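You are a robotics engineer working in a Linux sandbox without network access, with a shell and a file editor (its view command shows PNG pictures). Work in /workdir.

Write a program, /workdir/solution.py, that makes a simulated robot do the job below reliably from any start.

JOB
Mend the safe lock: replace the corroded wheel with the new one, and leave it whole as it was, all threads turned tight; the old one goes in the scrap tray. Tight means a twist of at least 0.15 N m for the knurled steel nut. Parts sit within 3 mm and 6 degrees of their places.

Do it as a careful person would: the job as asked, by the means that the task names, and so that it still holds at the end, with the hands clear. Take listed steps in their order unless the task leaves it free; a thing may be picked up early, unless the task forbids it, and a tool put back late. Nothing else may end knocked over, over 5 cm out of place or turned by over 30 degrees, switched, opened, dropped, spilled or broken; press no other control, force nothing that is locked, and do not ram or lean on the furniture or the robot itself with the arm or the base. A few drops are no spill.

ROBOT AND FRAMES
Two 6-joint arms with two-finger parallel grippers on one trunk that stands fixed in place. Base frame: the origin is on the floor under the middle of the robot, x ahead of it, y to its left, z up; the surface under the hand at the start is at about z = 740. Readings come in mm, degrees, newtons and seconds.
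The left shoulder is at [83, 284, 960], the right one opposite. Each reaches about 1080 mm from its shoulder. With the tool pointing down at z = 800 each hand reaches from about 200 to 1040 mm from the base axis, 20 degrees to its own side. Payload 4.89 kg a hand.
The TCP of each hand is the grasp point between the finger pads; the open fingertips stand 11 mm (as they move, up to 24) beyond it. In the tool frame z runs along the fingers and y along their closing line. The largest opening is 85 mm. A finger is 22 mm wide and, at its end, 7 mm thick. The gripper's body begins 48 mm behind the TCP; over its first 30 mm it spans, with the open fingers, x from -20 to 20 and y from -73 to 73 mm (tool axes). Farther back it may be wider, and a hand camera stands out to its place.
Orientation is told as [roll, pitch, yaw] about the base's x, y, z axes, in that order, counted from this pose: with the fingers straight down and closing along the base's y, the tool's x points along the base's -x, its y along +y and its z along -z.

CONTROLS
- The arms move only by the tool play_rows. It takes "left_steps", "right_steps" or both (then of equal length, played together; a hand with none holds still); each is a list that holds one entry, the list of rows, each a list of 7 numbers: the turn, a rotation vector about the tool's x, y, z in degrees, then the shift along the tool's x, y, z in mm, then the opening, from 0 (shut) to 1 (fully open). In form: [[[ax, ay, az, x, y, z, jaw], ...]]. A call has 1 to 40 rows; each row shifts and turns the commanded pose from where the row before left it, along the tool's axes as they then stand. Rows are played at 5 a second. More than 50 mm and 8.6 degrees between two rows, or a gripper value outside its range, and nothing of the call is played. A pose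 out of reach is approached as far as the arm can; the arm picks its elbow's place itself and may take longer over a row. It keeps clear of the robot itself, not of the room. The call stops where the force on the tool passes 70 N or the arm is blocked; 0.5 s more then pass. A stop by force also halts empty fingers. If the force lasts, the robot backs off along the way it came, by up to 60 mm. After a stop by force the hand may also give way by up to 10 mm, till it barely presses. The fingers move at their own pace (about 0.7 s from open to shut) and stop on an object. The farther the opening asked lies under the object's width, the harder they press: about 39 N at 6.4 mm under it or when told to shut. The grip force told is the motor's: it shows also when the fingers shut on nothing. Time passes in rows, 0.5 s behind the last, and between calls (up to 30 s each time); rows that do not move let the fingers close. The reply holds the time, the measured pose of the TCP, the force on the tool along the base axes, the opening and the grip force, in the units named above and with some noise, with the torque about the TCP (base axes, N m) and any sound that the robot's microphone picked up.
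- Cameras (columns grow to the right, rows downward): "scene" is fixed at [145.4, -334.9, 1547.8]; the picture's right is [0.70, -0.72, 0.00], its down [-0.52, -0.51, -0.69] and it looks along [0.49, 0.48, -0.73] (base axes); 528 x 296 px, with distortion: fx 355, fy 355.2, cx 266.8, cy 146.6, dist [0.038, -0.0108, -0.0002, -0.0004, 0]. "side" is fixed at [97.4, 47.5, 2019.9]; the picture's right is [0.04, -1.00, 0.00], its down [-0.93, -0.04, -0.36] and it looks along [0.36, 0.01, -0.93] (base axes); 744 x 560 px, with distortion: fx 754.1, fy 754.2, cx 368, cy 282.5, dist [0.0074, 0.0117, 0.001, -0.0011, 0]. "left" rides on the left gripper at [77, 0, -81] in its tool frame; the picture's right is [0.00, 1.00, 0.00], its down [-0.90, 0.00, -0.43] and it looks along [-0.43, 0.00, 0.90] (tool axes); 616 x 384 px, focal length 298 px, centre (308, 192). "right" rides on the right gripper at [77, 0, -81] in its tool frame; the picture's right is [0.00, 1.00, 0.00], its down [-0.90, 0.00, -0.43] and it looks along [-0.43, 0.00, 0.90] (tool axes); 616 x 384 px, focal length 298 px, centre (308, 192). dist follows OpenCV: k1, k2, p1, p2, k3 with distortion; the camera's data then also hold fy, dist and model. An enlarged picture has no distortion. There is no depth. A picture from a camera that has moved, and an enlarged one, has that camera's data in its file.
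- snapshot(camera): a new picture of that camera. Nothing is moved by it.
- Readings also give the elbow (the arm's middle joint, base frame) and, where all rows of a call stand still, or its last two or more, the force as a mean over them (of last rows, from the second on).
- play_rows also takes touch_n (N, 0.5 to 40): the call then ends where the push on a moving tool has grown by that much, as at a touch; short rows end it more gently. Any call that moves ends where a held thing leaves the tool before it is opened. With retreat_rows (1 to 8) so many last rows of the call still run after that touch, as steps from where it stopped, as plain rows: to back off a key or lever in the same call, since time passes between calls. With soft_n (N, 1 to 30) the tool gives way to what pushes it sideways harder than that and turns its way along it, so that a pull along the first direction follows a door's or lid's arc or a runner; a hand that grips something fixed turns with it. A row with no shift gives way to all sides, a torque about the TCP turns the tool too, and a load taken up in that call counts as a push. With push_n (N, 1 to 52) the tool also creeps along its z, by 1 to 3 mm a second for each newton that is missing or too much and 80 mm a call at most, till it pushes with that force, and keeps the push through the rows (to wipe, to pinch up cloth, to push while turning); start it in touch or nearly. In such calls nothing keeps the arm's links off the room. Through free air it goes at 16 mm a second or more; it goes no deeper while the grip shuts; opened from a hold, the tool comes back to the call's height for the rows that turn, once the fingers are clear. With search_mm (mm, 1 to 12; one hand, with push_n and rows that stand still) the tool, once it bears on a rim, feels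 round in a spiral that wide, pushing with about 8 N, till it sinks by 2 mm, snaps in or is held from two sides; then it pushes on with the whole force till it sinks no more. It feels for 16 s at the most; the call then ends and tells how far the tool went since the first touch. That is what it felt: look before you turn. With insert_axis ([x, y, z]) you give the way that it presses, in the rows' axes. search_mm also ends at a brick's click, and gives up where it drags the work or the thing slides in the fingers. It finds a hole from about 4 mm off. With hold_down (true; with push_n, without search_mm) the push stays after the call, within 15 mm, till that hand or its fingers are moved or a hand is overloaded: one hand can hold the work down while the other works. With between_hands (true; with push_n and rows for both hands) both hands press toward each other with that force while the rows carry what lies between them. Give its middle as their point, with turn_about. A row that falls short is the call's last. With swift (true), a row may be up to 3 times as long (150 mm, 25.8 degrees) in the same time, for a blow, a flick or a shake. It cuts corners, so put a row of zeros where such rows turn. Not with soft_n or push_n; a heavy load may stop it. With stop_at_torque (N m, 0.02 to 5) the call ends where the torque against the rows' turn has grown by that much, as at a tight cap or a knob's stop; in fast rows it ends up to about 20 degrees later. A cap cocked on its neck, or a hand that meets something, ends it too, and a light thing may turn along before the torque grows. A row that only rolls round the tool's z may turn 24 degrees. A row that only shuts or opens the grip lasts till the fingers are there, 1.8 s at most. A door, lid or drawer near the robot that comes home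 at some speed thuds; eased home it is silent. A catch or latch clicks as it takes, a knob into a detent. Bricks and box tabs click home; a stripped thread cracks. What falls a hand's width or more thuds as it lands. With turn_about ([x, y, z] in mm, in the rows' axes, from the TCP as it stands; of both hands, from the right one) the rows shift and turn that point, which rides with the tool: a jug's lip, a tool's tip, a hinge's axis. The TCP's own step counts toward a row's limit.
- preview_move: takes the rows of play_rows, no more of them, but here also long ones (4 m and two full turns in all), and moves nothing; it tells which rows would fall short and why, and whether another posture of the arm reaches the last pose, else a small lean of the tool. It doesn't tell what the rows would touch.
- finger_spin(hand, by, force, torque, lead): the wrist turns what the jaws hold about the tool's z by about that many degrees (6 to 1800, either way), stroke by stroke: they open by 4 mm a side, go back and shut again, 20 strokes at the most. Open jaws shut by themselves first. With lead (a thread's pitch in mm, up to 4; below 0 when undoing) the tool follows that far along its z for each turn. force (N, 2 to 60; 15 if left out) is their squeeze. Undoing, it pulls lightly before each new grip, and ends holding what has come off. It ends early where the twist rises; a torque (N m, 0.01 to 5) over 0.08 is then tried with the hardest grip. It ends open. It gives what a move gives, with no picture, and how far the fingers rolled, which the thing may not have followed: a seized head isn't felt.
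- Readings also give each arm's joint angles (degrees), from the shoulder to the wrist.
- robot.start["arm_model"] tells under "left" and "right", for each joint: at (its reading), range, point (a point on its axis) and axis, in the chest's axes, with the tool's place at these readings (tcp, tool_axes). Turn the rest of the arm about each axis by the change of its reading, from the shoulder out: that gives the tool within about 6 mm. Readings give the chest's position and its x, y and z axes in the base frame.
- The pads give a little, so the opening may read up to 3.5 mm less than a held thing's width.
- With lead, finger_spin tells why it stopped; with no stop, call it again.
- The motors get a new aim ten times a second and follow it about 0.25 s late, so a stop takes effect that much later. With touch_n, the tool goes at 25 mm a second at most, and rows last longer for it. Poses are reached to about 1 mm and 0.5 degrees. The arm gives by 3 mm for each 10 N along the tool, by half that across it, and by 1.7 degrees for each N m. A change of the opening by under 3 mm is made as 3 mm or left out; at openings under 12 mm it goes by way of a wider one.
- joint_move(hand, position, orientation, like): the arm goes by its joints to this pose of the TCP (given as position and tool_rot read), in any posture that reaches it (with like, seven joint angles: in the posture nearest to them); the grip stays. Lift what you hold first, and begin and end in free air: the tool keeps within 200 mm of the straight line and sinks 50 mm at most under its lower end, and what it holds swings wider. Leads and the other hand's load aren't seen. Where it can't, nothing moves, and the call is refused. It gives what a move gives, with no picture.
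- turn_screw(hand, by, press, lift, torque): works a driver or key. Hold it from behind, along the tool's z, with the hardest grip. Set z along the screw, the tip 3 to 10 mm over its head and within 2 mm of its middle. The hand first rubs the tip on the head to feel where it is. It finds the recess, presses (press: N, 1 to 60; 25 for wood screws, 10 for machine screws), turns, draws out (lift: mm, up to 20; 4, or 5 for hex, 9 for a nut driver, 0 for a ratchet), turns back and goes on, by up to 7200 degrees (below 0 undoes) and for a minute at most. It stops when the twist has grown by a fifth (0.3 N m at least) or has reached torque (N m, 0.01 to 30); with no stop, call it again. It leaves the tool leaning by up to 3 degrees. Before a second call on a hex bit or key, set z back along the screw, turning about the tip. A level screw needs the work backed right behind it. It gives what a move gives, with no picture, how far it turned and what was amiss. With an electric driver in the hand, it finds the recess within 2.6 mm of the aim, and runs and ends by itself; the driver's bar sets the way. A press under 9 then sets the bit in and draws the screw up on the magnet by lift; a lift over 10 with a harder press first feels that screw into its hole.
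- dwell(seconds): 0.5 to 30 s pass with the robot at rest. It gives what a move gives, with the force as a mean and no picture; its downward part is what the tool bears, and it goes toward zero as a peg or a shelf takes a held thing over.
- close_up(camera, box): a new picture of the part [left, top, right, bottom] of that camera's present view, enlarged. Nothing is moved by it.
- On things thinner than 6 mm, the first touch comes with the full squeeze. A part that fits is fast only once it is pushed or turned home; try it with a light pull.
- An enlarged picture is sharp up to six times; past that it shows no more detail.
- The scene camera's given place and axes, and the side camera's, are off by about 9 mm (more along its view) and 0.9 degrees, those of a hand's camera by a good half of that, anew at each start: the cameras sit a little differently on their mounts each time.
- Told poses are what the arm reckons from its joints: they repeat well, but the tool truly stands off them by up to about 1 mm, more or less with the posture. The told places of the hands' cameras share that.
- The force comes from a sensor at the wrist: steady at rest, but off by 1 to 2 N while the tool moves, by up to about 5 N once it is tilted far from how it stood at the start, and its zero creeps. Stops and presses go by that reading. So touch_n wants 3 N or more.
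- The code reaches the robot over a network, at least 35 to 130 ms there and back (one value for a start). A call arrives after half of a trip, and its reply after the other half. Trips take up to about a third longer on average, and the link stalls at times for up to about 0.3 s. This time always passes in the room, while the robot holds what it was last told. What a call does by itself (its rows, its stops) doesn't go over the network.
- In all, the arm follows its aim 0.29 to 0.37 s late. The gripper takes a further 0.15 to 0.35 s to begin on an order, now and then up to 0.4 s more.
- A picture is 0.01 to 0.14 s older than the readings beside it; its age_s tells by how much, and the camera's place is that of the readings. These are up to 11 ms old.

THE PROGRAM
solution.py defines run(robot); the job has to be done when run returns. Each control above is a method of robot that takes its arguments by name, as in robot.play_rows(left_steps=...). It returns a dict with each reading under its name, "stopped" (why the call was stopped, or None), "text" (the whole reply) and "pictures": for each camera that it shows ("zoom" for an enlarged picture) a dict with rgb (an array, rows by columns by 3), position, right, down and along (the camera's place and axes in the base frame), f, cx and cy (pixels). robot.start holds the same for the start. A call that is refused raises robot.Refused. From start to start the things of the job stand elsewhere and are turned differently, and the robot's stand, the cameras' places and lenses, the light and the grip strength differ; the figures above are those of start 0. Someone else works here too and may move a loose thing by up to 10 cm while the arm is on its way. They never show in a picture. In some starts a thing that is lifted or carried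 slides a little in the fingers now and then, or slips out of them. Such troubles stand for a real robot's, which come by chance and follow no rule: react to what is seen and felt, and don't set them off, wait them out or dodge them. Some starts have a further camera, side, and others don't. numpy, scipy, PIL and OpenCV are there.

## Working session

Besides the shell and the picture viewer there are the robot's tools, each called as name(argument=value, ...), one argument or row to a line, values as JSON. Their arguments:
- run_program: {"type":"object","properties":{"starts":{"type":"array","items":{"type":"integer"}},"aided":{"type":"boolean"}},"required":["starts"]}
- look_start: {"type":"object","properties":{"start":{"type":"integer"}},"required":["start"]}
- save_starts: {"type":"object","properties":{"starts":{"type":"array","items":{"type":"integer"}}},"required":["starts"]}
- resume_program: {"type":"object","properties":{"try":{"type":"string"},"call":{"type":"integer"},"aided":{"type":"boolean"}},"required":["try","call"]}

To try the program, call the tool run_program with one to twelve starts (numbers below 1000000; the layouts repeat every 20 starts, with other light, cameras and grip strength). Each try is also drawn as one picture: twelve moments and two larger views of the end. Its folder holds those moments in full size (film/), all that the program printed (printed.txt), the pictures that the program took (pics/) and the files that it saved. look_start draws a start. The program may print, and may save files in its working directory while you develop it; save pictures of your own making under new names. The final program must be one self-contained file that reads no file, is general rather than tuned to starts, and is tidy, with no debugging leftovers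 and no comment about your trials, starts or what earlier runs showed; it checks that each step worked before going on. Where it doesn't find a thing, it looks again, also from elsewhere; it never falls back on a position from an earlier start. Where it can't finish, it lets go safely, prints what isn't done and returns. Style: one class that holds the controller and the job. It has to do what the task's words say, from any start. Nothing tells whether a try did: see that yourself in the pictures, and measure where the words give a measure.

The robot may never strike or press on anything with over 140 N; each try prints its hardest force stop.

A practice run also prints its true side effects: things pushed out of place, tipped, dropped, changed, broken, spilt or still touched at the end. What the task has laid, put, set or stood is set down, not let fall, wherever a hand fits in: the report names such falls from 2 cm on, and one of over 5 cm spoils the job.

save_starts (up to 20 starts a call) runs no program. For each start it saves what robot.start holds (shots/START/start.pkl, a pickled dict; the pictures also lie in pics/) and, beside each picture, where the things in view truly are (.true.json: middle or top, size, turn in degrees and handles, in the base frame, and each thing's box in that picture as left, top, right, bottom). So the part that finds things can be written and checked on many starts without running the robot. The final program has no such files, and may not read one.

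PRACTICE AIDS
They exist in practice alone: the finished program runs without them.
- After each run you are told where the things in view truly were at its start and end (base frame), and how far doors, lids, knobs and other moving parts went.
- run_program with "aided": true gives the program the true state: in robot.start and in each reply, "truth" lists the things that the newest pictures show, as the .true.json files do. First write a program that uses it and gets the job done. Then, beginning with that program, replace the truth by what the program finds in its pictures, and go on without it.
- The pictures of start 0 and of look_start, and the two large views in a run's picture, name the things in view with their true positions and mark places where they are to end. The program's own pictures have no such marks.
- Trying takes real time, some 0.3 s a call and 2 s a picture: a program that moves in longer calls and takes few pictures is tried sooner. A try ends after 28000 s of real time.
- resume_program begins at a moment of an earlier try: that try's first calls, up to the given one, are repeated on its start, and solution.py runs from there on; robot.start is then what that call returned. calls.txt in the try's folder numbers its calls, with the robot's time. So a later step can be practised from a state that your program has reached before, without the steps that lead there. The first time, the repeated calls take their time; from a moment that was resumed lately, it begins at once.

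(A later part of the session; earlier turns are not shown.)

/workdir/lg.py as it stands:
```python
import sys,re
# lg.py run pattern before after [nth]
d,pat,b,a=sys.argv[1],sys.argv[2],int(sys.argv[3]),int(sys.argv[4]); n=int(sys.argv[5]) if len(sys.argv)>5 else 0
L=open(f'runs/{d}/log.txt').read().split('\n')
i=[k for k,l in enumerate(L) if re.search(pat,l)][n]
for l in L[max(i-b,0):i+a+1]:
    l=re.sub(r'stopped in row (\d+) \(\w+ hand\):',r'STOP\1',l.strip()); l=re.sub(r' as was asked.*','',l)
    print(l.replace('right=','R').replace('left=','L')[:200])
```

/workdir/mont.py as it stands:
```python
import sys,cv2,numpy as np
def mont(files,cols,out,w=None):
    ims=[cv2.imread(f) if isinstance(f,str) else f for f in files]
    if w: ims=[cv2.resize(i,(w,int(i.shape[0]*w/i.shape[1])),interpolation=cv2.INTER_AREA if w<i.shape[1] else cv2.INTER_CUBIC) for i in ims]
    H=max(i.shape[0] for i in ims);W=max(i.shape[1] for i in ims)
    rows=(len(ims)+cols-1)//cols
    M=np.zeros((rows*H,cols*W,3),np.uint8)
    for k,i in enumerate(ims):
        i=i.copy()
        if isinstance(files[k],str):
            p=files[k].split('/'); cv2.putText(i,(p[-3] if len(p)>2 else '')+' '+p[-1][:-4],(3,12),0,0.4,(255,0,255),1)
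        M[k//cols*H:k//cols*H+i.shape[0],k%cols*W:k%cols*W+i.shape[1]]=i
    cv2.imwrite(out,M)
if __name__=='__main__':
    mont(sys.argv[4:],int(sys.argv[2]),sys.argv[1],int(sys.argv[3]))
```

```bash
cd /workdir && python lg.py 020_start26 "SETBACK put_in" 105 40 0 | cut -c1-150
```

```text
rec #127 nut 0.60 [612.4 19.8 -4.0|r1.9 p-5.0 y0.8] n=1 0.1s
c530 L1 t992 [608.6 18.0 48.1|r2.1 p-5.0 y0.1] F -0.3 -0.1 -0.8 Tz 0.02 w 31.7 0.0
c531 L11 touch_n=4 t995 [610.5 18.9 24.7|r2.1 p-5.0 y0.1] F -0.8 -0.1 -0.3 Tz 0.01 w 31.7 0.0 STOP11 TOUCH
c532 L1 t996 [610.2 18.7 25.9|r2.1 p-5.0 y0.1] F -0.6 -0.2 -0.9 Tz 0.01 w 31.7 0.1
c533 L1 t997 [610.3 18.7 26.0|r2.1 p-5.0 y0.1] F -0.3 0.1 -0.8 Tz 0.0 w 21.6 43.9
c534 L4 touch_n=9 t999 [610.4 18.9 38.4|r2.1 p-5.0 y0.1] F -1.1 -0.1 -1.7 Tz 0.0 w 21.6 43.8
rec #128 nut 0.46 [617.5 20.1 3.4|r1.8 p11.2 y2.2] n=10 0.1s
held [-0.6 0.0 -30.0|r-0.1 p0.1 y0.1]
START_THREAD nut
FEED nut 7.7 135.1
c536 L21 t1004 [708.7 -20.2 114.3|r0.1 p-0.1 y135.1] F -1.0 -0.5 -1.6 Tz 0.0 w 21.6 43.4
c537 L1 touch_n=8 t1005 [708.3 -19.9 110.3|r0.1 p-0.1 y135.1] F -0.7 -0.2 -1.4 Tz 0.01 w 21.6 44.0
rec #129 lock 0.60 [735.5 20.9 0.1|r-0.1 p0.2 y0.1] n=1 0.3s
rec #130 nut 0.72 [709.2 -20.2 79.5|r-0.2 p5.5 y137.3] n=10 0.1s
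held [-0.9 -0.4 -30.8|r-0.5 p5.6 y0.1]
c540 L1 t1006 [710.1 -22.5 104.9|r0.7 p-5.5 y135.4] F 0.0 -0.3 -1.2 Tz 0.01 w 21.6 43.6
c541 L10 touch_n=5 t1009 [710.1 -22.8 94.5|r0.7 p-5.5 y135.4] F -0.4 -0.5 -1.0 Tz 0.0 w 21.2 44.0 STOP9 TOUCH
c542 L40 push_n=5 t1017 [710.6 -21.2 93.5|r0.4 p-5.5 y175.4] F 2.4 -0.7 3.9 Tz 0.03 w 21.2 44.0
IS_FAST
c543 L2 t1018 [710.7 -21.3 93.5|r0.3 p-5.6 y175.3] F -0.1 0.7 3.0 Tz 0.0 w 21.2 43.5
c544 L2 t1020 [710.6 -21.3 93.5|r0.2 p-5.5 y175.3] F 3.5 -0.5 0.9 Tz -0.02 w 21.2 43.7
c545 L2 t1021 [710.5 -21.3 93.5|r0.2 p-5.4 y175.3] F 3.8 -1.2 -1.1 Tz -0.02 w 21.2 43.6
c546 L2 t1022 [710.6 -21.3 93.5|r0.3 p-5.5 y175.4] F 0.3 -0.4 -4.0 Tz -0.03 w 21.2 44.1
c547 L1 t1023 [710.6 -21.3 93.5|r0.3 p-5.5 y175.4] F -2.0 0.8 3.5 Tz -0.03 w 21.2 43.0
is_fast -> True
TIGHTEN nut
c548 L1 t1024 [710.6 -21.3 93.5|r0.3 p-5.6 y175.4] F -0.4 -0.3 -1.4 Tz -0.01 w 30.4 0.1
c549 L1 t1025 [708.5 -20.4 86.9|r0.1 p0.1 y175.4] F -0.4 -0.2 -1.2 Tz 0.0 w 30.4 0.0
c550 L15 t1029 [708.4 -20.7 86.7|r0.0 p0.1 y138.4] F -0.6 -0.5 -1.4 Tz 0.0 w 30.4 0.1
c551 L1 t1030 [708.1 -21.1 86.5|r0.1 p0.1 y137.9] F -1.5 -1.3 -1.2 Tz 0.03 w 21.6 44.2
c552 L22 stop_at_torque=0.1 t1032 [708.0 -21.1 86.3|r0.0 p0.0 y47.6] F 0.4 -0.4 -1.5 Tz -0.08 w 21.6 43.9 STOP7 the torque grew by the amount asked; t
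WRING nut 0.2
c553 L1 t1034 [708.0 -21.1 86.3|r0.0 p0.0 y47.8] F -0.3 -0.1 -1.1 Tz 0.0 w 30.1 0.0
c554 L1 t1035 [707.8 -21.1 88.3|r0.0 p0.0 y47.8] F -0.5 -0.2 -1.1 Tz -0.01 w 30.1 0.1
c555 L1 t1036 [708.7 -21.2 88.3|r0.0 p0.0 y35.0] F -0.4 0.2 -1.7 Tz 0.0 w 30.1 0.0
c556 by=120 force=30 torque=0.25 lead=1.0 t1044 [708.4 -20.8 88.0|r0.1 p-0.1 y-84.8] F -0.2 -0.5 -1.3 Tz 0.01 w 32.4 0.1 fingers rolled: 120.0 strokes
c557 L1 t1045 [708.4 -20.8 88.0|r0.1 p-0.1 y-84.8] F -0.3 -0.4 -1.2 Tz 0.01 w 29.5 0.1
wring -> False
WRING nut 0.2
c558 L1 t1046 [708.4 -20.8 88.0|r0.1 p-0.1 y-84.8] F -0.3 -0.2 -1.4 Tz 0.01 w 29.5 0.1
c559 L1 t1047 [708.4 -20.6 89.2|r0.1 p-0.1 y-84.8] F -0.4 -0.3 -1.6 Tz 0.0 w 29.5 0.2
c560 L6 t1049 [708.3 -21.1 89.1|r0.2 p-0.1 y35.2] F -0.3 -0.1 -1.1 Tz 0.01 w 29.5 0.0
c561 by=120 force=30 torque=0.2 lead=1.0 t1057 [708.2 -21.2 88.9|r0.1 p0.1 y-85.0] F -0.2 0.0 -1.3 Tz -0.01 w 32.8 0.0 fingers rolled: 120.0 strokes: 
c562 L1 t1059 [708.2 -21.2 89.0|r0.1 p0.1 y-85.0] F -0.5 0.0 -1.5 Tz -0.01 w 29.5 0.1
wring -> False
WRING nut 0.2
c563 L1 t1060 [708.2 -21.2 89.0|r0.1 p0.1 y-85.0] F -0.4 0.0 -1.4 Tz 0.0 w 29.5 0.0
c564 L1 t1061 [708.2 -21.2 89.0|r0.1 p0.1 y-85.0] F -0.6 -0.1 -1.4 Tz -0.01 w 29.5 0.0
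c565 L6 t1063 [708.5 -20.9 88.7|r0.0 p0.3 y35.5] F -0.2 -0.1 -1.5 Tz 0.01 w 29.5 0.0
c566 by=120 force=30 torque=0.16999999999999998 lead=1.0 t1071 [708.2 -21.4 88.2|r-0.1 p0.1 y-84.7] F -0.6 -0.2 -1.2 Tz -0.01 w 32.8 0.0 fingers rolle
c567 L1 t1072 [708.2 -21.4 88.2|r-0.1 p0.1 y-84.7] F -0.4 -0.3 -1.2 Tz -0.02 w 29.5 0.0
wring -> False
WRING nut 0.1
c568 L1 t1073 [708.2 -21.4 88.2|r-0.1 p0.1 y-84.7] F -0.5 -0.2 -1.2 Tz -0.01 w 29.5 0.0
c569 L1 t1074 [708.5 -20.4 88.2|r-0.1 p0.1 y-84.7] F -0.1 -0.6 -1.5 Tz 0.0 w 29.5 0.0
c570 L6 t1076 [708.4 -20.4 88.2|r0.1 p0.1 y35.0] F -0.2 0.0 -1.3 Tz 0.0 w 29.5 0.0
c571 by=120 force=30 torque=0.15 lead=1.0 t1085 [708.3 -20.4 88.0|r-0.0 p0.1 y-84.8] F -0.7 0.0 -1.4 Tz 0.0 w 32.8 0.1 fingers rolled: 120.0 strokes: 
c572 L1 t1086 [708.3 -20.5 88.0|r-0.0 p0.1 y-84.8] F -0.5 0.1 -1.2 Tz 0.0 w 29.5 0.0
wring -> False
c573 L1 t1087 [708.4 -20.5 88.0|r-0.0 p0.1 y-84.8] F -0.4 0.1 -1.0 Tz 0.0 w 29.5 0.0
c574 L1 t1088 [708.0 -21.3 89.1|r-0.0 p0.1 y-84.8] F -0.5 0.2 -1.3 Tz 0.0 w 29.5 0.0
c575 L10 t1091 [708.1 -21.4 89.2|r0.0 p0.0 y138.0] F -0.1 0.1 -1.2 Tz 0.0 w 29.5 0.1
c576 L1 t1092 [708.3 -21.2 89.3|r0.0 p0.0 y138.0] F 0.8 1.1 -1.1 Tz 0.03 w 21.6 43.9
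c577 L22 stop_at_torque=0.1 t1098 [708.5 -21.0 88.6|r0.1 p-0.1 y172.1] F -0.1 -0.4 -4.1 Tz 0.01 w 21.6 44.1
c578 L1 t1100 [708.0 -21.0 89.2|r0.1 p0.0 y172.2] F -0.6 0.2 -1.1 Tz -0.01 w 30.4 0.0
c579 L1 t1101 [708.9 -21.3 88.3|r0.1 p-0.1 y172.2] F -0.6 0.2 -1.0 Tz -0.01 w 30.4 0.0
c580 L15 t1105 [709.0 -21.2 88.2|r0.2 p0.1 y138.2] F -1.0 -0.1 -1.1 Tz 0.01 w 30.4 0.0
c581 L1 t1106 [708.8 -21.5 88.3|r0.3 p0.1 y137.7] F -1.2 -1.3 -0.9 Tz 0.02 w 21.6 43.8
c582 L22 stop_at_torque=0.1 t1112 [708.8 -21.2 87.4|r0.0 p0.0 y172.0] F -0.4 0.1 -3.5 Tz -0.02 w 21.6 44.1
c583 L1 t1115 [708.8 -21.1 88.4|r0.0 p0.0 y172.0] F -0.5 0.4 -1.4 Tz 0.0 w 30.4 0.0
c584 L1 t1116 [708.8 -21.1 88.4|r0.0 p0.0 y172.0] F -0.5 0.1 -1.5 Tz 0.01 w 30.4 0.1
c585 L15 t1119 [708.5 -21.0 88.8|r0.0 p-0.1 y138.0] F -0.4 0.1 -1.2 Tz 0.01 w 30.4 0.0
c586 L1 t1121 [708.3 -21.2 88.8|r0.1 p-0.1 y137.9] F -1.1 -0.7 -1.3 Tz 0.02 w 22.0 43.9
c587 L22 stop_at_torque=0.1 t1127 [708.4 -21.0 87.9|r0.1 p0.0 y171.9] F -0.5 -0.1 -3.3 Tz -0.02 w 22.0 43.8
c588 L1 t1129 [708.4 -21.0 88.9|r0.1 p0.0 y171.9] F -0.4 0.0 -1.4 Tz 0.0 w 30.8 0.2
c589 L1 t1130 [708.4 -21.0 89.0|r0.1 p0.0 y171.9] F -0.4 0.4 -1.2 Tz 0.0 w 30.8 0.1
c590 L15 t1133 [708.3 -20.9 88.9|r0.1 p-0.1 y138.3] F -0.7 0.3 -1.1 Tz 0.01 w 30.8 0.0
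c591 L1 t1135 [708.2 -21.0 89.0|r0.2 p-0.1 y138.3] F -1.1 -0.1 -0.8 Tz 0.02 w 22.0 44.0
c592 L22 stop_at_torque=0.1 t1140 [708.1 -20.8 88.3|r0.1 p0.1 y-154.8] F -1.7 1.2 -0.2 Tz -0.06 w 21.6 43.7 STOP22 the torque grew by the amount asked
WRING nut 0.2
c593 L1 t1141 [708.2 -20.8 88.3|r0.1 p0.1 y-154.7] F -0.6 0.0 -1.0 Tz 0.0 w 30.4 0.1
c594 L1 t1142 [708.2 -20.8 88.3|r0.1 p0.1 y-154.7] F -0.7 0.0 -0.9 Tz 0.0 w 30.4 0.0
c595 L9 t1144 [708.2 -20.8 88.5|r0.0 p-0.1 y35.2] F -0.5 0.2 -0.9 Tz 0.01 w 30.4 0.1
c596 by=120 force=30 torque=0.25 lead=1.0 t1158 [708.3 -20.9 88.5|r0.0 p-0.1 y10.1] F -0.3 0.1 -1.1 Tz 0.01 w 33.1 0.0 fingers rolled: 20.0 strokes: 2
c597 L1 t1160 [708.3 -20.9 88.4|r0.0 p-0.1 y10.1] F -0.5 0.1 -1.1 Tz 0.01 w 30.4 0.1
wring -> True
c598 L4 t1161 [708.2 -20.8 113.0|r0.0 p-0.1 y10.1] F -0.7 0.3 -1.0 Tz 0.0 w 30.4 0.0
SITS_RIGHT nut
LOCATE lock
c599 L6 t1164 [743.6 70.8 143.2|r-0.2 p0.2 y0.2] F -0.8 0.4 -0.9 Tz 0.0 w 85.1 0.1
c601 L6 t1166 [744.1 -29.3 143.1|r0.1 p-0.1 y-0.1] F -0.2 0.1 -0.7 Tz 0.01 w 85.1 0.0
rec #131 lock 0.61 [735.8 21.2 0.0|r-0.1 p-0.0 y-0.0] n=3 0.8s
rec #132 lock 0.65 [736.1 21.2 0.4|r-0.2 p-0.0 y-0.1] n=3 0.8s
inspect lock [735.8 21.1 0.4|r-0.2 p0.0 y-0.2]
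c603 L5 t1169 [716.8 29.9 177.2|r-0.1 p-0.2 y-0.1] F -0.3 0.3 -0.8 Tz 0.01 w 85.1 0.1
c605 L6 t1171 [716.9 -70.8 176.7|r0.2 p-0.1 y-0.1] F -0.7 0.3 -1.3 Tz 0.0 w 85.1 0.1
rec #133 nut 0.61 [708.0 -19.9 61.4|r1.5 p-5.1 y-8.3] n=9 0.1s
rec #134 nut 0.64 [707.1 -22.0 63.1|r3.6 p-2.6 y-8.2] n=9 0.1s
inspect nut None err [0.7 0.5 0.1] true tilt 180 yaw -36.0
c607 L8 t1174 [679.0 21.0 177.2|r-0.2 p0.1 y45.1] F -0.1 -0.4 -0.9 Tz 0.0 w 85.1 0.2
c609 L6 t1176 [749.5 -49.9 176.8|r0.2 p0.1 y45.0] F -0.7 0.1 -1.4 Tz 0.01 w 85.1 0.0
rec #135 nut 0.65 [706.2 -21.2 63.3|r1.3 p-3.8 y-0.2] n=9 0.1s
rec #136 nut 0.68 [707.8 -21.2 59.8|r2.3 p1.3 y7.8] n=9 0.1s
inspect nut None err [0.7 0.5 0.1] true tilt 180 yaw -36.0
sits_right -> False
!!! SETBACK put_in the nut does not sit right
RECOVER
c611 L1 t1178 [749.5 -49.6 177.2|r0.1 p0.1 y45.0] F -0.7 0.1 -0.9 Tz 0.01 w 85.1 0.0
c612 L3 t1179 [750.3 -49.9 196.3|r0.1 p0.1 y45.0] F -0.7 -0.1 -1.3 Tz 0.0 w 85.1 0.0
LOCATE lock
c613 L8 t1181 [744.0 71.2 143.3|r-0.1 p0.1 y-0.1] F -0.6 -0.2 -0.9 Tz -0.01 w 85.1 0.0
c615 L6 t1183 [743.7 -29.0 143.8|r0.1 p0.1 y-0.0] F -1.0 0.2 -1.2 Tz 0.0 w 85.1 0.1
rec #137 lock 0.63 [736.0 21.0 -0.1|r-0.1 p-0.0 y0.1] n=3 0.7s
rec #138 lock 0.67 [736.0 21.0 0.4|r-0.1 p-0.0 y-0.0] n=3 0.7s
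inspect lock [735.9 20.9 0.3|r-0.3 p-0.0 y-0.0]
PUT_IN nut
PICK_UPRIGHT nut [708.9 -20.8 62.5|r-0.3 p-0.0 y-0.0]
PICK nut
APPROACH nut
LOCATE nut
c617 L5 t1186 [717.6 29.9 177.2|r-0.1 p0.0 y0.0] F -0.5 -0.2 -1.2 Tz 0.0 w 85.1 0.0
c619 L6 t1188 [717.2 -70.4 176.3|r0.1 p0.1 y-0.0] F -0.8 0.2 -1.5 Tz 0.01 w 85.1 0.0
rec #139 nut 0.61 [707.0 -19.3 63.3|r0.9 p-4.0 y-0.2] n=9 0.1s
rec #140 nut 0.64 [706.9 -21.5 62.6|r3.7 p-1.7 y7.7] n=9 0.1s
inspect nut [708.5 -19.9 59.2|r5.7 p-3.5 y-0.4] err [ 0.1  0.4 -3.4] true tilt 180 yaw -36.0
CHOOSE_HOLD nut
choose_hold -> fit [706.9 -22.6 85.5|r5.7 p-3.5 y-0.4] w22
c621 L6 t1192 [705.9 -25.2 115.3|r5.5 p-3.6 y-0.2] F -0.6 -0.1 -0.8 Tz 0.01 w 31.1 0.0
rec #141 nut 0.60 [707.9 -20.1 59.2|r5.7 p-3.5 y-0.1] n=1 0.1s
c623 L1 t1193 [705.0 -25.0 111.1|r5.8 p-3.6 y-0.2] F -0.7 -0.3 -0.6 Tz 0.01 w 31.1 0.0
c624 L11 touch_n=4 t1196 [706.6 -22.2 85.1|r5.8 p-3.6 y-0.2] F -0.6 -0.1 -0.6 Tz 0.0 w 31.1 0.1
UNSCREW nut -3.3
c625 L1 t1197 [706.6 -22.2 85.2|r5.8 p-3.6 y-0.2] F -0.7 -0.1 -0.6 Tz 0.0 w 31.1 0.0
c626 L1 t1198 [708.3 -20.5 86.1|r0.0 p-0.1 y0.0] F -0.7 0.1 -0.7 Tz 0.01 w 31.1 0.0
c627 L9 t1201 [708.2 -20.5 85.8|r-0.2 p-0.2 y172.0] F -0.8 -0.3 -1.1 Tz 0.0 w 31.1 0.0
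c628 L1 t1202 [708.3 -20.9 86.4|r-0.1 p-0.2 y172.1] F -0.3 -1.5 0.5 Tz -0.02 w 22.0 44.6
c629 L15 t1206 [708.4 -21.0 87.4|r-0.1 p-0.1 y138.2] F -0.1 -3.3 -0.6 Tz -0.02 w 22.0 43.6
c630 L1 t1207 [708.2 -20.4 86.9|r-0.1 p-0.1 y137.7] F -0.6 0.1 -1.4 Tz 0.0 w 30.8 0.1
c631 L1 t1208 [708.2 -20.4 86.9|r-0.1 p-0.1 y137.7] F -0.6 0.0 -1.5 Tz 0.0 w 30.8 0.1
c632 L15 t1212 [707.6 -20.2 86.4|r0.1 p-0.2 y172.1] F -0.6 0.1 -1.0 Tz 0.0 w 30.8 0.1
c633 L1 t1213 [707.6 -20.6 86.7|r0.2 p-0.2 y172.7] F -0.6 -1.1 -0.8 Tz 0.0 w 22.0 44.0
c634 L15 t1217 [707.7 -20.2 87.5|r0.1 p0.0 y138.4] F -0.9 -0.7 -3.3 Tz -0.01 w 22.0 43.9
c635 L1 t1218 [707.9 -20.3 88.2|r0.1 p0.0 y138.4] F -0.6 0.1 -1.0 Tz 0.01 w 30.8 0.1
c636 L1 t1219 [708.1 -20.3 87.0|r0.1 p0.0 y138.4] F -0.8 0.4 -1.6 Tz 0.01 w 30.8 0.2
c637 L15 t1222 [707.8 -20.4 88.0|r0.1 p0.0 y172.2] F -0.7 -0.4 -1.1 Tz 0.01 w 30.8 0.0
c638 L1 t1224 [707.8 -20.6 87.8|r0.2 p0.0 y172.2] F -0.6 -0.9 -1.0 Tz 0.01 w 21.6 44.2
```

View /workdir/pics/m.png

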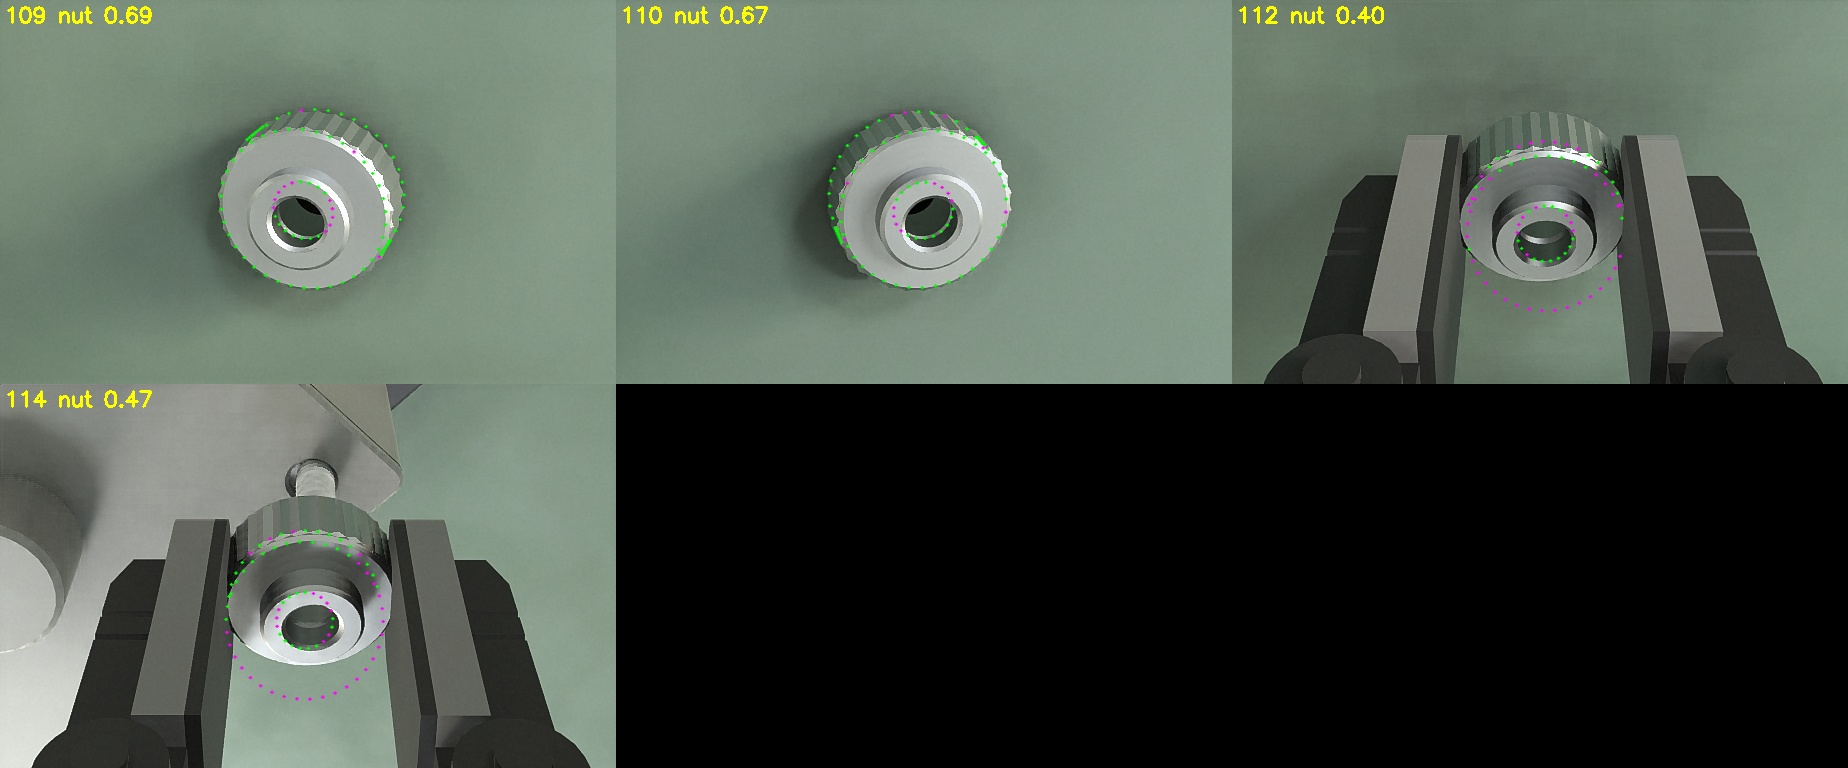

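```bash
cd /workdir && cat dev/t8.py dev/t14.py dev/ed.py; ls runs | sed 's/_.*//' | uniq -c | tr '\n' ' '; df -h . | tail -1; nproc
```

```text
import sys,re,glob,pickle; sys.path.insert(0,'/workdir/dev'); sys.path.insert(0,'/workdir')
from final import *
from mont import mont
def lv(d,n):
    v=SimpleNamespace(**pickle.load(open(f'{d}/v{n:03d}.pkl','rb'))); v.rgb=v.rgb.astype(np.float32); v.slopes={}; return v
def recs(pat,name,n=None):
    for f in sorted(glob.glob(f'/workdir/runs/{pat}*/log.txt')):
        for l in open(f):
            m=re.match(r' *rec #(\d+) (\D+) (\d\.\d\d) \[(\S+) (\S+) (\S+)\|r(\S+) p(\S+) y(\S+)\] n=(\d+)',l)
            if m and m.group(2)==name and (n is None or int(m.group(10))==n):
                x,y,z,r,p,yw=map(float,m.groups()[3:9]); yield f[:-8],int(m.group(1)),float(m.group(3)),frame([x,y,z],yw,p,r)
if __name__=='__main__':
    ims=[]; sh=nut_shape(); seen=set()
    for d,n,s,P in recs('011','nut',9):
        z0=0 if P[2,3]<20 else 62
        if s<.6 or (d,z0) in seen: continue
        seen.add((d,z0))
        v=lv(d,n); eye=v.pose[:3,3]; c=apply(P,[0,0,10]); c=eye+(c-eye)*(eye[2]-z0-10)/(eye[2]-c[2])
        Q=fit([v],sh,frame(c-10*UP),(3,3,.01,.01,.01,.01))
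        px=project(v,c); k=3; M=np.array([[k,0,210-k*px[0]],[0,k,210-k*px[1]]])
        im=cv2.warpAffine(v.rgb[:,:,::-1].astype(np.uint8),M,(420,420),flags=cv2.INTER_CUBIC) if 0 else None
        k=1.6; M=np.array([[k,0,200-k*px[0]],[0,k,200-k*px[1]]]); im=cv2.warpAffine(v.rgb[:,:,::-1].astype(np.uint8),M,(400,400),flags=cv2.INTER_CUBIC)
        p,a,o,cl=edge_offsets(v,placed(sh,Q),.35)
        for q in project(v,p)[::2]: q=M@[*q,1]; cv2.circle(im,(int(q[0]*16),int(q[1]*16)),16,(255,0,255),-1,cv2.LINE_AA,4)
        ims.append(im)
        loc=apply(np.linalg.inv(Q),p); r=np.round(np.hypot(loc[:,0],loc[:,1])*2)/2; out=np.sign((a[:,:2]*loc[:,:2]).sum(1))
        key=[(rr,round(z) if z in (0,4,13) or abs(z-round(z))<1e-2 else -1) for rr,z in zip(r,loc[:,2])]
        print(d[-6:],n,z0,'z err %.1f'%(P[2,3]-z0),' '.join('%s:%.2f(%.1f)'%('r%.1fz%d'%kk,np.average((o*out)[[x==kk for x in key]],weights=cl[[x==kk for x in key]]+1e-6),cl[[x==kk for x in key]].mean()) for kk in sorted(set(key))))
    mont(ims[:12],4,'/workdir/pics/m.png',400)
from t8 import *
import time,collections
st=pickle.load(open('/workdir/shots/0/start.pkl','rb'))
m=LockMender(SimpleNamespace(start=st)); m.lock.pose=frame([635,20,0])
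def ps(P):
    if P is None: return 'None'
    r,p,y=Rotation.from_matrix(P[:3,:3]).as_euler('xyz',degrees=True); return '[%.0f %.0f %.1f|r%.0f p%.0f y%.0f]'%(*P[:3,3],r,p,y)
def show(p):
    k=m.surroundings(p); o=[]; t=time.time()
    for p.approaches in (0,2,3): h=m.choose_hold(p); o.append('%s %s w%d c%d'%(h.purpose,ps(h.pose),h.width,m.crowding(h.pose,h.width+7,k)))
    print(p.name,'%.1fs'%((time.time()-t)/3),*o)
for p in m.parts[:-1]:
    show(p); m.set_seated(p,False); p.pose=None
for p in (m.cam,*m.wheels): m.set_seated(p,True)
for P in (frame([575.4,17,0],-7),frame([573,17,0],154),frame([591,29,12],11),frame([635,-44,34.3],174,0,180),frame([500,0,8],0,180),frame([500,0,6],0,90),frame([613,-41,21],-8,90)):
    m.arm.pose=P; show(m.arm)
m.arm.pose=None; m.set_seated(m.cover,True); n=m.nuts[0]
for P in (frame([575.5,20,0]),frame([568.7,41.7,11],32.5,0,90),frame([500,0,11],0,90)):
    n.pose=P; show(n)
# scores of earlier true matches under the new measure
T={'lock':None,'cover':m.cover,'nut':n,'drop arm':m.arm,'drive cam':m.cam,'new wheel':m.spare,'scrap tray':m.tray}
for nm,t in T.items():
    if t is None: continue
    for k in (1,3,9,10):
        a=np.array([(s,likeness(lv(d,i),t.shape,P,.05 if k==1 else .25)) for d,i,s,P in recs('015',nm,k) if s>.5])
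        if len(a): print(nm,k,len(a),'old',np.sort(a[:,0])[:3],'new',np.round(np.sort(a[:,1])[:3],2))
for d,i,t,spot in (('018_start2',150,m.arm,(488,-179)),('018_start2',151,m.arm,(488,-179)),('018_start3',80,m.cover,(735,-30))):
    v=lv('/workdir/runs/'+d,i)
    for turns in ways_to_lie(t,True):
        s,P=recognise(v,t,along_sight(t,turns,np.array([*spot,0.]),v.pose[:3,3]),45,LOOSE); print(d,i,'%.2f'%s,'%.0f'%evidence(v,t.shape,P),ps(P),'tilt %.0f'%tilt_of(P))
def sub(f,*pairs):
    s=open('/workdir/dev/'+f).read()
    for a,b in zip(pairs[::2],pairs[1::2]):
        assert s.count(a)==1,(s.count(a),a)
        s=s.replace(a,b)
    open('/workdir/dev/'+f,'w').write(s)
def fn(f,name,new):
    import re
    s=open('/workdir/dev/'+f).read()
    m=re.search(r'^( *)def '+name+r'\(',s,re.M); ind=m.group(1)
    e=re.compile(r'^ {0,%d}(def |class |# -|[A-Z_]+ =)'%len(ind),re.M).search(s,m.end())
    end=e.start() if e else len(s)
    old=s[m.start():end]; tail=old[len(old.rstrip('\n')):]
    s=s[:m.start()]+(new.strip('\n')+tail if new.strip() else '')+s[end:]
    open('/workdir/dev/'+f,'w').write(s)
      1 002       1 003       1 004       3 005       4 006       8 007       1 008       4 009       6 010       6 011      11 012       5 013       2 014      12 015       1 016      12 017      10 018       1 019      10 020 /dev/vda        252G   13G   69G  16% /
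2
```

```bash
cd /workdir && for s in 24 27 29 26; do echo == $s; grep -n "SETBACK\|cross \|choose_hold -> [tf][ur]\|SEARCH\|left the tool" runs/020_start$s/log.txt | cut -c1-220 | sed 's/  */ /g'; done
```

```text
== 24
2:SEARCH lock [620. 0. 0.]
39:SEARCH new wheel [633.6 19.6 0. ]
46: cross new wheel err [-0.5 0.7 -1.8] true tilt 0 yaw 8.0
98: cross new wheel [492.2 205.9 17.4|r-1.3 p-0.8 y7.9] [492.2 205.9 17.4|r-1.3 p-0.8 y7.9] [492.1 205.9 20.8|r179.4 p-1.6 y8.1] [492.1 205.9 20.8|r179.4 p-1.6 y8.1] err [-1. -2.1 0.9] true tilt 0 yaw 8.0
99:SEARCH scrap tray [633.6 19.6 0. ]
103: cross scrap tray [637.4 -195.7 -0.8|r-0.4 p0.1 y56.5] err [-0.6 0.4 -0.2] true tilt 0 yaw -33.0
370: SEARCH corroded wheel [ 638.4 -195.4 8. ]
377: cross corroded wheel [638.0 -196.4 12.0|r178.8 p-5.8 y-1.0] [637.9 -196.4 12.4|r178.0 p-5.4 y-1.0] [638.4 -196.1 6.5|r1.9 p-5.4 y-0.9] err [ 0.3 -1.5 -0.5] true tilt 0 yaw 0.0
406: c271 left=10 t512 [626.2 43.1 108.2|r0.2 p0.9 y0.4] F 0.1 0.3 0.7 Tz 0.0 w 0.0 16.4 stopped in row 10 (left hand): the held thing left the tool; the commanded 
408:!!! SETBACK feed the new wheel slipped out of the fingers
428: SEARCH new wheel [626. 43.2 83. ]
435: cross new wheel [584.7 92.7 14.0|r-21.9 p-4.8 y2.6] [584.7 92.7 14.0|r-21.9 p-4.8 y2.6] [584.2 94.1 17.2|r158.0 p-6.0 y2.2] [584.2 94.1 17.2|r158.0 p-6.0 y2.2] err [-1.9 -0.7 5.2] true tilt 20 yaw 2.0
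449: c298 left=3 touch_n=9 t556 [582.6 101.2 45.9|r-19.4 p-4.8 y3.2] F -0.5 -0.1 0.0 Tz 0.01 w 0.0 17.2 stopped in row 3 (left hand): the held thing left the tool; the commanded p
451:!!! SETBACK pick the new wheel slipped out of the fingers
852: SEARCH corroded wheel [ 638.3 -196.5 7.5]
859: cross corroded wheel [638.3 -196.1 10.9|r179.1 p-6.3 y-1.4] [638.3 -196.2 11.2|r-178.9 p6.7 y-178.2] err [ 0.7 -1.2 -1.6] true tilt 0 yaw 0.0
== 27
2:SEARCH lock [620. 0. 0.]
39:SEARCH new wheel [634.9 70. 0. ]
46: cross new wheel [563.0 203.6 17.9|r-1.8 p0.0 y2.2] [563.0 203.6 17.9|r-1.8 p0.0 y2.2] [562.9 203.8 21.3|r178.2 p0.0 y2.1] [562.9 203.8 21.3|r178.2 p0.1 y2.1] err [-0.2 -0.2 1.4] true tilt 0 yaw 2.0
47:SEARCH scrap tray [634.9 70. 0. ]
51: cross scrap tray [592.2 -121.5 -0.9|r0.3 p0.3 y126.7] err [ 0.2 0.6 -0.3] true tilt 0 yaw 37.0
209: c161 left=11 t345 [431.5 112.7 109.1|r-0.1 p-0.2 y-0.1] F -0.1 0.2 -0.2 Tz 0.01 w 0.0 34.9 stopped in row 11 (left hand): the held thing left the tool; the commanded 
211:!!! SETBACK set_down the cover slipped out of the fingers
230: SEARCH cover [431.8 112.8 66.1]
236: cross cover [503.5 71.1 1.1|r0.1 p0.3 y173.8] err [0.4 0.1 1.1] true tilt 0 yaw -6.0
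282: c207 left=6 touch_n=4 t428 [452.7 -51.1 36.9|r0.0 p1.7 y-90.8] F -0.5 -0.7 -0.1 Tz 0.02 w 0.0 34.3 stopped in row 6 (left hand): the held thing left the tool; the commanded p
284:!!! SETBACK set_down the drop arm slipped out of the fingers
== 29
2:SEARCH lock [620. 0. 0.]
39:SEARCH new wheel [684.8 -29.6 0. ]
46: cross new wheel [562.8 145.4 18.2|r-1.1 p-0.1 y-2.9] [562.8 145.4 18.2|r-1.1 p-0.1 y-2.9] [562.8 145.5 21.7|r179.1 p0.0 y-2.9] [562.8 145.5 21.7|r179.1 p0.0 y-2.9] err [-0.3 0.5 1.7] true tilt 0 yaw -3.0
47:SEARCH scrap tray [684.8 -29.6 0. ]
51: cross scrap tray [664.9 -204.9 -1.0|r-0.1 p0.3 y56.7] err [-0. 1.1 -0.4] true tilt 0 yaw -33.0
609: c426 right=26 t820 [584.2 -38.6 59.2|r-1.2 p0.0 y41.4] F 1.7 0.8 -0.3 Tz -0.02 w 0.0 26.4 stopped in row 8 (right hand): the held thing left the tool; the commanded 
611:!!! SETBACK feed the nut slipped out of the fingers
631: SEARCH nut [585.1 -38.5 38.3]
637: cross nut [608.5 -32.8 12.0|r-177.8 p-0.3 y180.0] err [-0.5 0.9 -0.5] true tilt 180 yaw -18.0
644: choose_hold -> turn [602.6 -33.1 27.5|r0.0 p-33.0 y0.0] w22
656: c455 right=31 t865 [603.5 -33.3 98.9|r-0.1 p-29.4 y0.1] F 0.9 0.3 1.3 Tz -0.03 w 0.0 26.6 stopped in row 4 (right hand): the held thing left the tool; the commanded 
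658:!!! SETBACK set_down the nut slipped out of the fingers
678: SEARCH nut [608.3 -33.3 76.7]
684: cross nut [605.5 -37.3 14.1|r-177.1 p-1.1 y-180.0] err [-0.6 0.4 1.6] true tilt 180 yaw -19.0
691: choose_hold -> turn [599.3 -37.6 27.5|r0.0 p-33.0 y0.0] w22
719: SEARCH nut [562.9 -29.4 16. ]
725: cross nut err [-3.3 0. 14.5] true tilt 0 yaw 130.0
731: cross nut [562.3 -11.4 0.3|r0.8 p-10.1 y-0.3] err [0.1 0.5 0.7] true tilt 0 yaw 130.0
== 26
2:SEARCH lock [620. 0. 0.]
39:SEARCH new wheel [735.1 20.3 0. ]
46: cross new wheel [593.5 222.9 18.3|r-1.0 p-0.1 y-0.1] [593.5 222.9 18.3|r-1.0 p-0.1 y-0.1] [593.5 223.0 21.7|r179.1 p0.0 y-0.1] [593.5 223.0 21.7|r179.1 p0.0 y-0.1] err [0.3 0. 1.8] true tilt 0 yaw 0.0
47:SEARCH scrap tray [735.1 20.3 0. ]
51: cross scrap tray [705.2 -236.5 -1.3|r-0.3 p0.0 y58.6] err [ 0.1 0.5 -0.7] true tilt 0 yaw -31.0
117: c94 left=20 t204 [670.7 -5.5 108.7|r-0.3 p0.2 y84.0] F 0.1 -0.3 0.2 Tz 0.0 w 0.0 31.8 stopped in row 10 (left hand): the held thing left the tool; the commanded 
119:!!! SETBACK set_down the nut slipped out of the fingers
138: SEARCH nut [671.2 -5. 86.5]
144: cross nut [644.9 -8.6 -0.9|r8.2 p-6.5 y-0.4] 
278: c206 left=5 touch_n=9 t414 [751.1 -11.2 88.3|r0.1 p0.1 y-90.2] F -0.2 -0.3 -0.6 Tz 0.0 w 0.0 35.4 stopped in row 5 (left hand): the held thing left the tool; the commanded p
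280:!!! SETBACK pick the drop arm slipped out of the fingers
692:!!! SETBACK feed the nut in the fingers could not be made out
741:!!! SETBACK feed the nut in the fingers could not be made out
880:!!! SETBACK put_in the nut does not sit right
967:!!! SETBACK feed the nut in the fingers could not be made out
1016:!!! SETBACK feed the nut in the fingers could not be made out
1065:!!! SETBACK feed the nut in the fingers could not be made out
1114:!!! SETBACK feed the nut in the fingers could not be made out
1163:!!! SETBACK feed the nut in the fingers could not be made out
```

```bash
cd /workdir && grep -h "CAL\|mount" runs/020_start24/log.txt; grep "inspect" runs/020_start24/log.txt | sed 's/  */ /g' | cut -c1-130 | head -40; sed -n 5,38p runs/020_start24/log.txt | sed 's/  */ /g' | cut -c1-150; grep -h CAL runs/020_start2*/log.txt
```

```text
      mount [ 1.9  -1.06  3.8  -0.34 -0.58  0.61] [635.2 19.3 1.3|r0.0 p0.0 y-0.3]
      mount [ 1.92 -1.08  3.8  -0.34 -0.59  0.61] [635.2 19.3 1.3|r0.0 p0.0 y-0.3]
CAL right [ 1.92 -1.08  3.8  -0.34 -0.59  0.61] table 741.00 [635.2 19.3 0.0|r0.0 p0.0 y-0.3]
      mount [-2.74  0.17 -5.74 -0.37  0.08  0.06] [633.6 19.6 0.1|r0.0 p0.0 y-0.1]
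      mount [-2.76  0.14 -5.74 -0.37  0.09  0.06] [633.6 19.6 0.1|r0.0 p0.0 y-0.1]
CAL left [-2.76  0.14 -5.74 -0.37  0.09  0.06] table 740.10 [633.6 19.6 0.0|r0.0 p0.0 y-0.1]
        c477 left=22 stop_at_torque=0.1 t868 [660.2 62.0 87.2|r-0.0 p-0.2 y-78.9] F 0.2 0.8 1.0 Tz -0.13 w 21.2 22.0 stopped in row 17 (left hand): the torque grew by the amount asked; the com
        c550 left=22 stop_at_torque=0.1 t1036 [606.2 -22.0 88.4|r0.0 p-0.1 y-82.0] F 0.1 0.0 0.1 Tz -0.14 w 21.2 22.7 stopped in row 17 (left hand): the torque grew by the amount asked; the com
 inspect lock [634.0 19.7 -1.0|r-0.1 p-0.1 y-0.1] 
 inspect scrap tray [638.2 -195.8 -0.2|r-0.0 p0.1 y56.2] err [0.2 0.2 0.4] true tilt 0 yaw -33.0
 inspect scrap tray [638.3 -195.3 -0.3|r0.0 p0.0 y56.3] err [0.3 0.7 0.3] true tilt 0 yaw -33.0
 inspect corroded wheel None err [ 0.4 -0.4 -0. ] true tilt 0 yaw 0.0
 inspect corroded wheel None err [ 0.3 -1.5 -0.5] true tilt 0 yaw 0.0
 inspect new wheel [492.1 207.2 16.0|r-0.1 p-0.2 y8.0] err [-1.1 -0.8 -0.5] true tilt 0 yaw 8.0
 inspect lock [634.2 19.7 -0.8|r0.1 p-0.1 y-0.1] 
 inspect new wheel None err [-9. 9.2 55. ] true tilt 0 yaw 0.0
 inspect new wheel [585.4 92.5 7.0|r-19.4 p-4.5 y2.8] err [-1.1 -1.1 -1.8] true tilt 20 yaw 2.0
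 inspect lock [634.1 19.5 -1.4|r-0.1 p-0.0 y-0.2] 
 inspect new wheel [584.8 93.0 6.3|r-18.8 p-5.0 y2.4] err [-0.8 -0.6 -2.5] true tilt 20 yaw 1.0
 inspect lock [633.8 19.5 -0.3|r0.0 p-0.2 y-0.1] 
 inspect new wheel [634.3 33.5 30.1|r0.1 p-1.6 y-0.1] err [ 0. -0.5 -2.4] true tilt 0 yaw 0.0
 inspect new wheel [633.7 34.0 31.3|r0.9 p-0.5 y-0.1] err [-0.5 -0. -1.2] true tilt 0 yaw 0.0
 inspect drive cam [379.6 -4.3 -1.6|r0.5 p0.8 y-0.2] err [-0.4 -0.3 -1.1] true tilt 0 yaw 0.0
 inspect lock [634.0 19.9 -1.2|r-0.0 p0.1 y-0.0] 
 inspect drive cam [634.7 33.9 39.0|r0.6 p-1.5 y0.3] err [-0.5 -0.2 -2.5] true tilt 0 yaw 0.0
 inspect drop arm [440.8 41.0 -2.7|r0.5 p-1.1 y-0.0] err [-0.8 -0.6 -2.6] true tilt 0 yaw 0.0
 inspect lock [633.7 19.6 -1.1|r-0.1 p0.1 y-0.1] 
 inspect drop arm [650.7 -12.5 44.5|r-2.0 p-1.9 y-0.6] err [-0.7 0.1 -2. ] true tilt 1 yaw 0.0
 inspect cover [487.4 -100.4 -0.2|r-0.1 p0.2 y-0.2] err [-1.5 -0.4 -0.2] true tilt 0 yaw 0.0
 inspect lock [634.1 19.6 -0.5|r0.1 p-0.0 y-0.2] 
 inspect cover [634.1 19.4 11.6|r-0.1 p-0.0 y-0.2] err [-0.9 -0.5 -0.4] true tilt 0 yaw 0.0
 inspect nut [524.7 91.3 -2.2|r-0.9 p-4.1 y-0.2] err [ 0.2 -0.6 -1.7] true tilt 0 yaw -22.0
 inspect lock [633.7 19.2 -0.4|r-0.2 p-0.1 y0.0] 
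 inspect nut [661.2 61.3 60.4|r-2.1 p-2.4 y0.1] err [-0.1 -0.5 -2.1] true tilt 0 yaw 109.0
 inspect nut [511.1 18.9 -1.7|r-0.5 p-0.8 y0.3] err [-1. -0. -1.2] true tilt 0 yaw -14.0
 inspect lock [633.6 19.7 -0.4|r-0.2 p-0.2 y-0.1] 
 inspect nut [607.0 -22.1 59.9|r-0.7 p-1.7 y-0.1] err [-0.2 -0.1 -2.6] true tilt 0 yaw 104.0
 inspect scrap tray [638.1 -196.0 -0.5|r-0.0 p0.2 y56.2] err [0.1 0.1 0.1] true tilt 0 yaw -33.0
 inspect corroded wheel None err [ 0.3 -1.5 -0.5] true tilt 0 yaw 0.0
 inspect corroded wheel None err [ 0.7 -1.2 -1.6] true tilt 0 yaw 0.0
 c5 right=23 t13 [642.7 60.2 163.3|r-0.1 p-0.1 y152.5] F 0.5 0.3 -0.1 Tz 0.0 w 85.2 0.1
 rec #3 lock 0.69 [637.4 18.7 4.8|r-0.0 p-0.0 y0.4] n=9 0.7s
 c7 right=17 t18 [605.4 82.1 149.6|r0.1 p25.0 y77.4] F 1.7 -0.9 -0.5 Tz -0.14 w 85.2 0.1
 rec #4 lock 0.76 [635.0 19.3 4.9|r-0.2 p0.5 y0.4] n=9 0.7s
 c9 right=15 t23 [640.2 -21.3 164.0|r-0.2 p-11.9 y27.3] F 0.3 -0.1 1.1 Tz 0.03 w 85.2 0.1
 rec #5 lock 0.64 [632.1 17.7 4.6|r-0.1 p0.2 y0.5] n=9 0.7s
 c11 right=15 t27 [667.7 -37.5 150.1|r-0.0 p24.8 y-22.6] F 0.4 1.3 -1.6 Tz 0.06 w 85.2 0.0
 rec #6 lock 0.69 [634.4 19.5 5.6|r0.4 p0.2 y0.4] n=9 0.7s
 c13 right=17 t32 [671.7 5.3 164.1|r0.0 p-0.1 y-97.3] F 0.4 -0.7 0.1 Tz 0.0 w 85.2 0.0
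 rec #7 lock 0.71 [635.8 20.8 4.9|r0.4 p-0.2 y0.5] n=9 0.7s
 mount [ 1.9 -1.06 3.8 -0.34 -0.58 0.61] [635.2 19.3 1.3|r0.0 p0.0 y-0.3]
 mount [ 1.92 -1.08 3.8 -0.34 -0.59 0.61] [635.2 19.3 1.3|r0.0 p0.0 y-0.3]
 c15 right=15 t39 [635.4 19.6 113.8|r-0.0 p-0.2 y0.1] F 0.7 -0.3 -0.1 Tz -0.01 w 0.0 18.7
 c16 right=1 touch_n=8 t40 [635.4 19.4 109.3|r0.0 p-0.2 y0.0] F 0.1 -0.1 -0.1 Tz 0.0 w 0.0 18.4
 c17 right=17 touch_n=4 t43 [635.3 19.4 101.2|r0.0 p-0.2 y0.0] F 0.5 0.3 0.0 Tz 0.01 w 0.0 18.8 stopped in row 13 (right hand): TOUCH as was asked; th
CAL right [ 1.92 -1.08 3.8 -0.34 -0.59 0.61] table 741.00 [635.2 19.3 0.0|r0.0 p0.0 y-0.3]
 c18 right=17 t47 [559.6 -420.3 321.4|r-0.2 p0.1 y0.0] F 0.5 0.6 -0.8 Tz -0.02 w 85.2 0.1
 c19 left=16 t51 [672.7 34.8 157.4|r0.1 p0.1 y100.7] F -0.6 0.7 0.7 Tz -0.01 w 85.2 0.0
 rec #8 lock 0.65 [631.4 19.8 -5.8|r-0.2 p-0.2 y-0.2] n=9 0.8s
 c21 left=17 t56 [665.5 78.7 143.7|r0.0 p25.0 y25.4] F -0.2 -1.4 -0.6 Tz -0.09 w 85.2 0.0
 rec #9 lock 0.74 [630.6 21.6 -5.4|r0.0 p0.7 y0.0] n=9 0.8s
 c23 left=15 t60 [606.0 -11.7 157.1|r-0.2 p-12.1 y-24.5] F -0.3 -0.4 0.9 Tz 0.01 w 85.2 0.1
 rec #10 lock 0.68 [636.6 21.1 -5.1|r0.2 p0.1 y0.0] n=9 0.8s
 c25 left=15 t65 [610.9 -43.2 143.7|r0.1 p25.1 y-74.5] F -0.4 0.2 0.8 Tz -0.03 w 85.2 0.1
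 rec #11 lock 0.69 [635.0 21.6 -5.3|r0.2 p0.5 y-0.0] n=9 0.7s
 c27 left=17 t70 [648.5 -19.7 157.5|r-0.0 p-0.2 y-149.5] F -0.5 -0.2 0.1 Tz -0.02 w 85.2 0.0
 rec #12 lock 0.70 [633.8 17.2 -5.3|r0.2 p0.3 y-0.1] n=9 0.7s
 mount [-2.74 0.17 -5.74 -0.37 0.08 0.06] [633.6 19.6 0.1|r0.0 p0.0 y-0.1]
 mount [-2.76 0.14 -5.74 -0.37 0.09 0.06] [633.6 19.6 0.1|r0.0 p0.0 y-0.1]
 c29 left=21 t78 [634.1 19.3 113.9|r0.2 p-0.1 y0.0] F 0.2 0.2 0.3 Tz -0.02 w 0.0 18.2
 c30 left=2 touch_n=8 t79 [634.2 19.5 108.2|r0.2 p0.0 y-0.1] F -0.4 -0.1 0.7 Tz 0.01 w 0.0 18.1
 c31 left=17 touch_n=4 t82 [634.1 19.4 100.3|r0.2 p-0.1 y-0.1] F -0.3 -0.2 1.5 Tz 0.0 w 0.0 17.9 stopped in row 11 (left hand): TOUCH as was asked; th
CAL left [-2.76 0.14 -5.74 -0.37 0.09 0.06] table 740.10 [633.6 19.6 0.0|r0.0 p0.0 y-0.1]
 c32 left=15 t85 [453.4 20.7 322.7|r0.0 p10.1 y0.0] F -0.2 -0.4 -0.7 Tz 0.0 w 84.8 0.0
CAL right [ 3.25 -1.47  3.08 -0.54 -0.56  0.38] table 740.50 [634.8 19.9 0.0|r0.0 p0.0 y-0.2]
CAL left [ 4.7  -1.95  6.12  0.06 -0.64  0.58] table 740.60 [635.3 19.8 0.0|r0.0 p0.0 y-0.5]
CAL right [ 0.96  3.56  2.94  0.22  0.35 -0.12] table 741.00 [735.3 -79.7 0.0|r0.0 p0.0 y0.1]
CAL left [ -3.3   -2.31 -11.04  -0.34   0.73  -0.24] table 740.10 [734.8 -79.7 0.0|r0.0 p0.0 y0.0]
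CAL right [ 4.55  4.74 -2.46 -0.73 -0.48 -0.26] table 740.50 [685.5 71.0 0.0|r0.0 p0.0 y0.0]
CAL left [ 1.48  1.19 12.96  0.41 -0.5  -0.19] table 740.70 [686.3 70.5 0.0|r0.0 p0.0 y0.0]
CAL right [-0.88  1.38 -6.34  0.01 -0.17 -0.04] table 740.30 [734.9 -30.0 0.0|r0.0 p0.0 y-0.0]
CAL left [ 9.700e-01  1.450e+00  1.339e+01 -5.400e-01 -1.100e-01 -1.000e-02] table 740.30 [735.3 -30.5 0.0|r0.0 p0.0 y-0.2]
CAL right [ 1.92 -1.08  3.8  -0.34 -0.59  0.61] table 741.00 [635.2 19.3 0.0|r0.0 p0.0 y-0.3]
CAL left [-2.76  0.14 -5.74 -0.37  0.09  0.06] table 740.10 [633.6 19.6 0.0|r0.0 p0.0 y-0.1]
CAL right [ 4.27 -0.82  2.33 -0.17 -0.34  0.07] table 739.40 [635.1 69.4 0.0|r0.0 p0.0 y-0.3]
CAL left [ 3.48  2.14 -4.58  0.57 -0.04 -0.18] table 740.40 [635.2 70.6 0.0|r0.0 p0.0 y-0.1]
CAL right [ -0.32  -0.06 -18.25  -0.13  -0.4    0.02] table 740.40 [735.4 19.9 0.0|r0.0 p0.0 y-0.1]
CAL left [-0.62  0.02 -0.97  0.04  0.14 -0.03] table 740.20 [735.1 20.3 0.0|r0.0 p0.0 y-0.1]
CAL right [ 1.13 -3.92 -0.36 -0.66 -0.14 -0.18] table 740.50 [635.3 70.5 0.0|r0.0 p0.0 y0.0]
CAL left [-5.5   2.   -1.24 -0.27 -0.19  0.43] table 740.10 [634.9 70.0 0.0|r0.0 p0.0 y-0.1]
CAL right [-2.8  -0.37  4.03 -0.49 -0.31  0.06] table 740.60 [735.4 -29.9 0.0|r0.0 p0.0 y-0.0]
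CAL left [-1.9   3.3   8.29  0.11 -0.32  0.04] table 740.40 [735.1 -29.9 0.0|r0.0 p0.0 y-0.0]
CAL right [  0.78  -0.43 -10.97  -0.19   0.12   0.34] table 740.10 [684.8 -29.2 0.0|r0.0 p0.0 y0.0]
CAL left [-1.38 -2.72 -1.68  0.34 -0.03  0.5 ] table 739.70 [684.8 -29.6 0.0|r0.0 p0.0 y-0.1]
```

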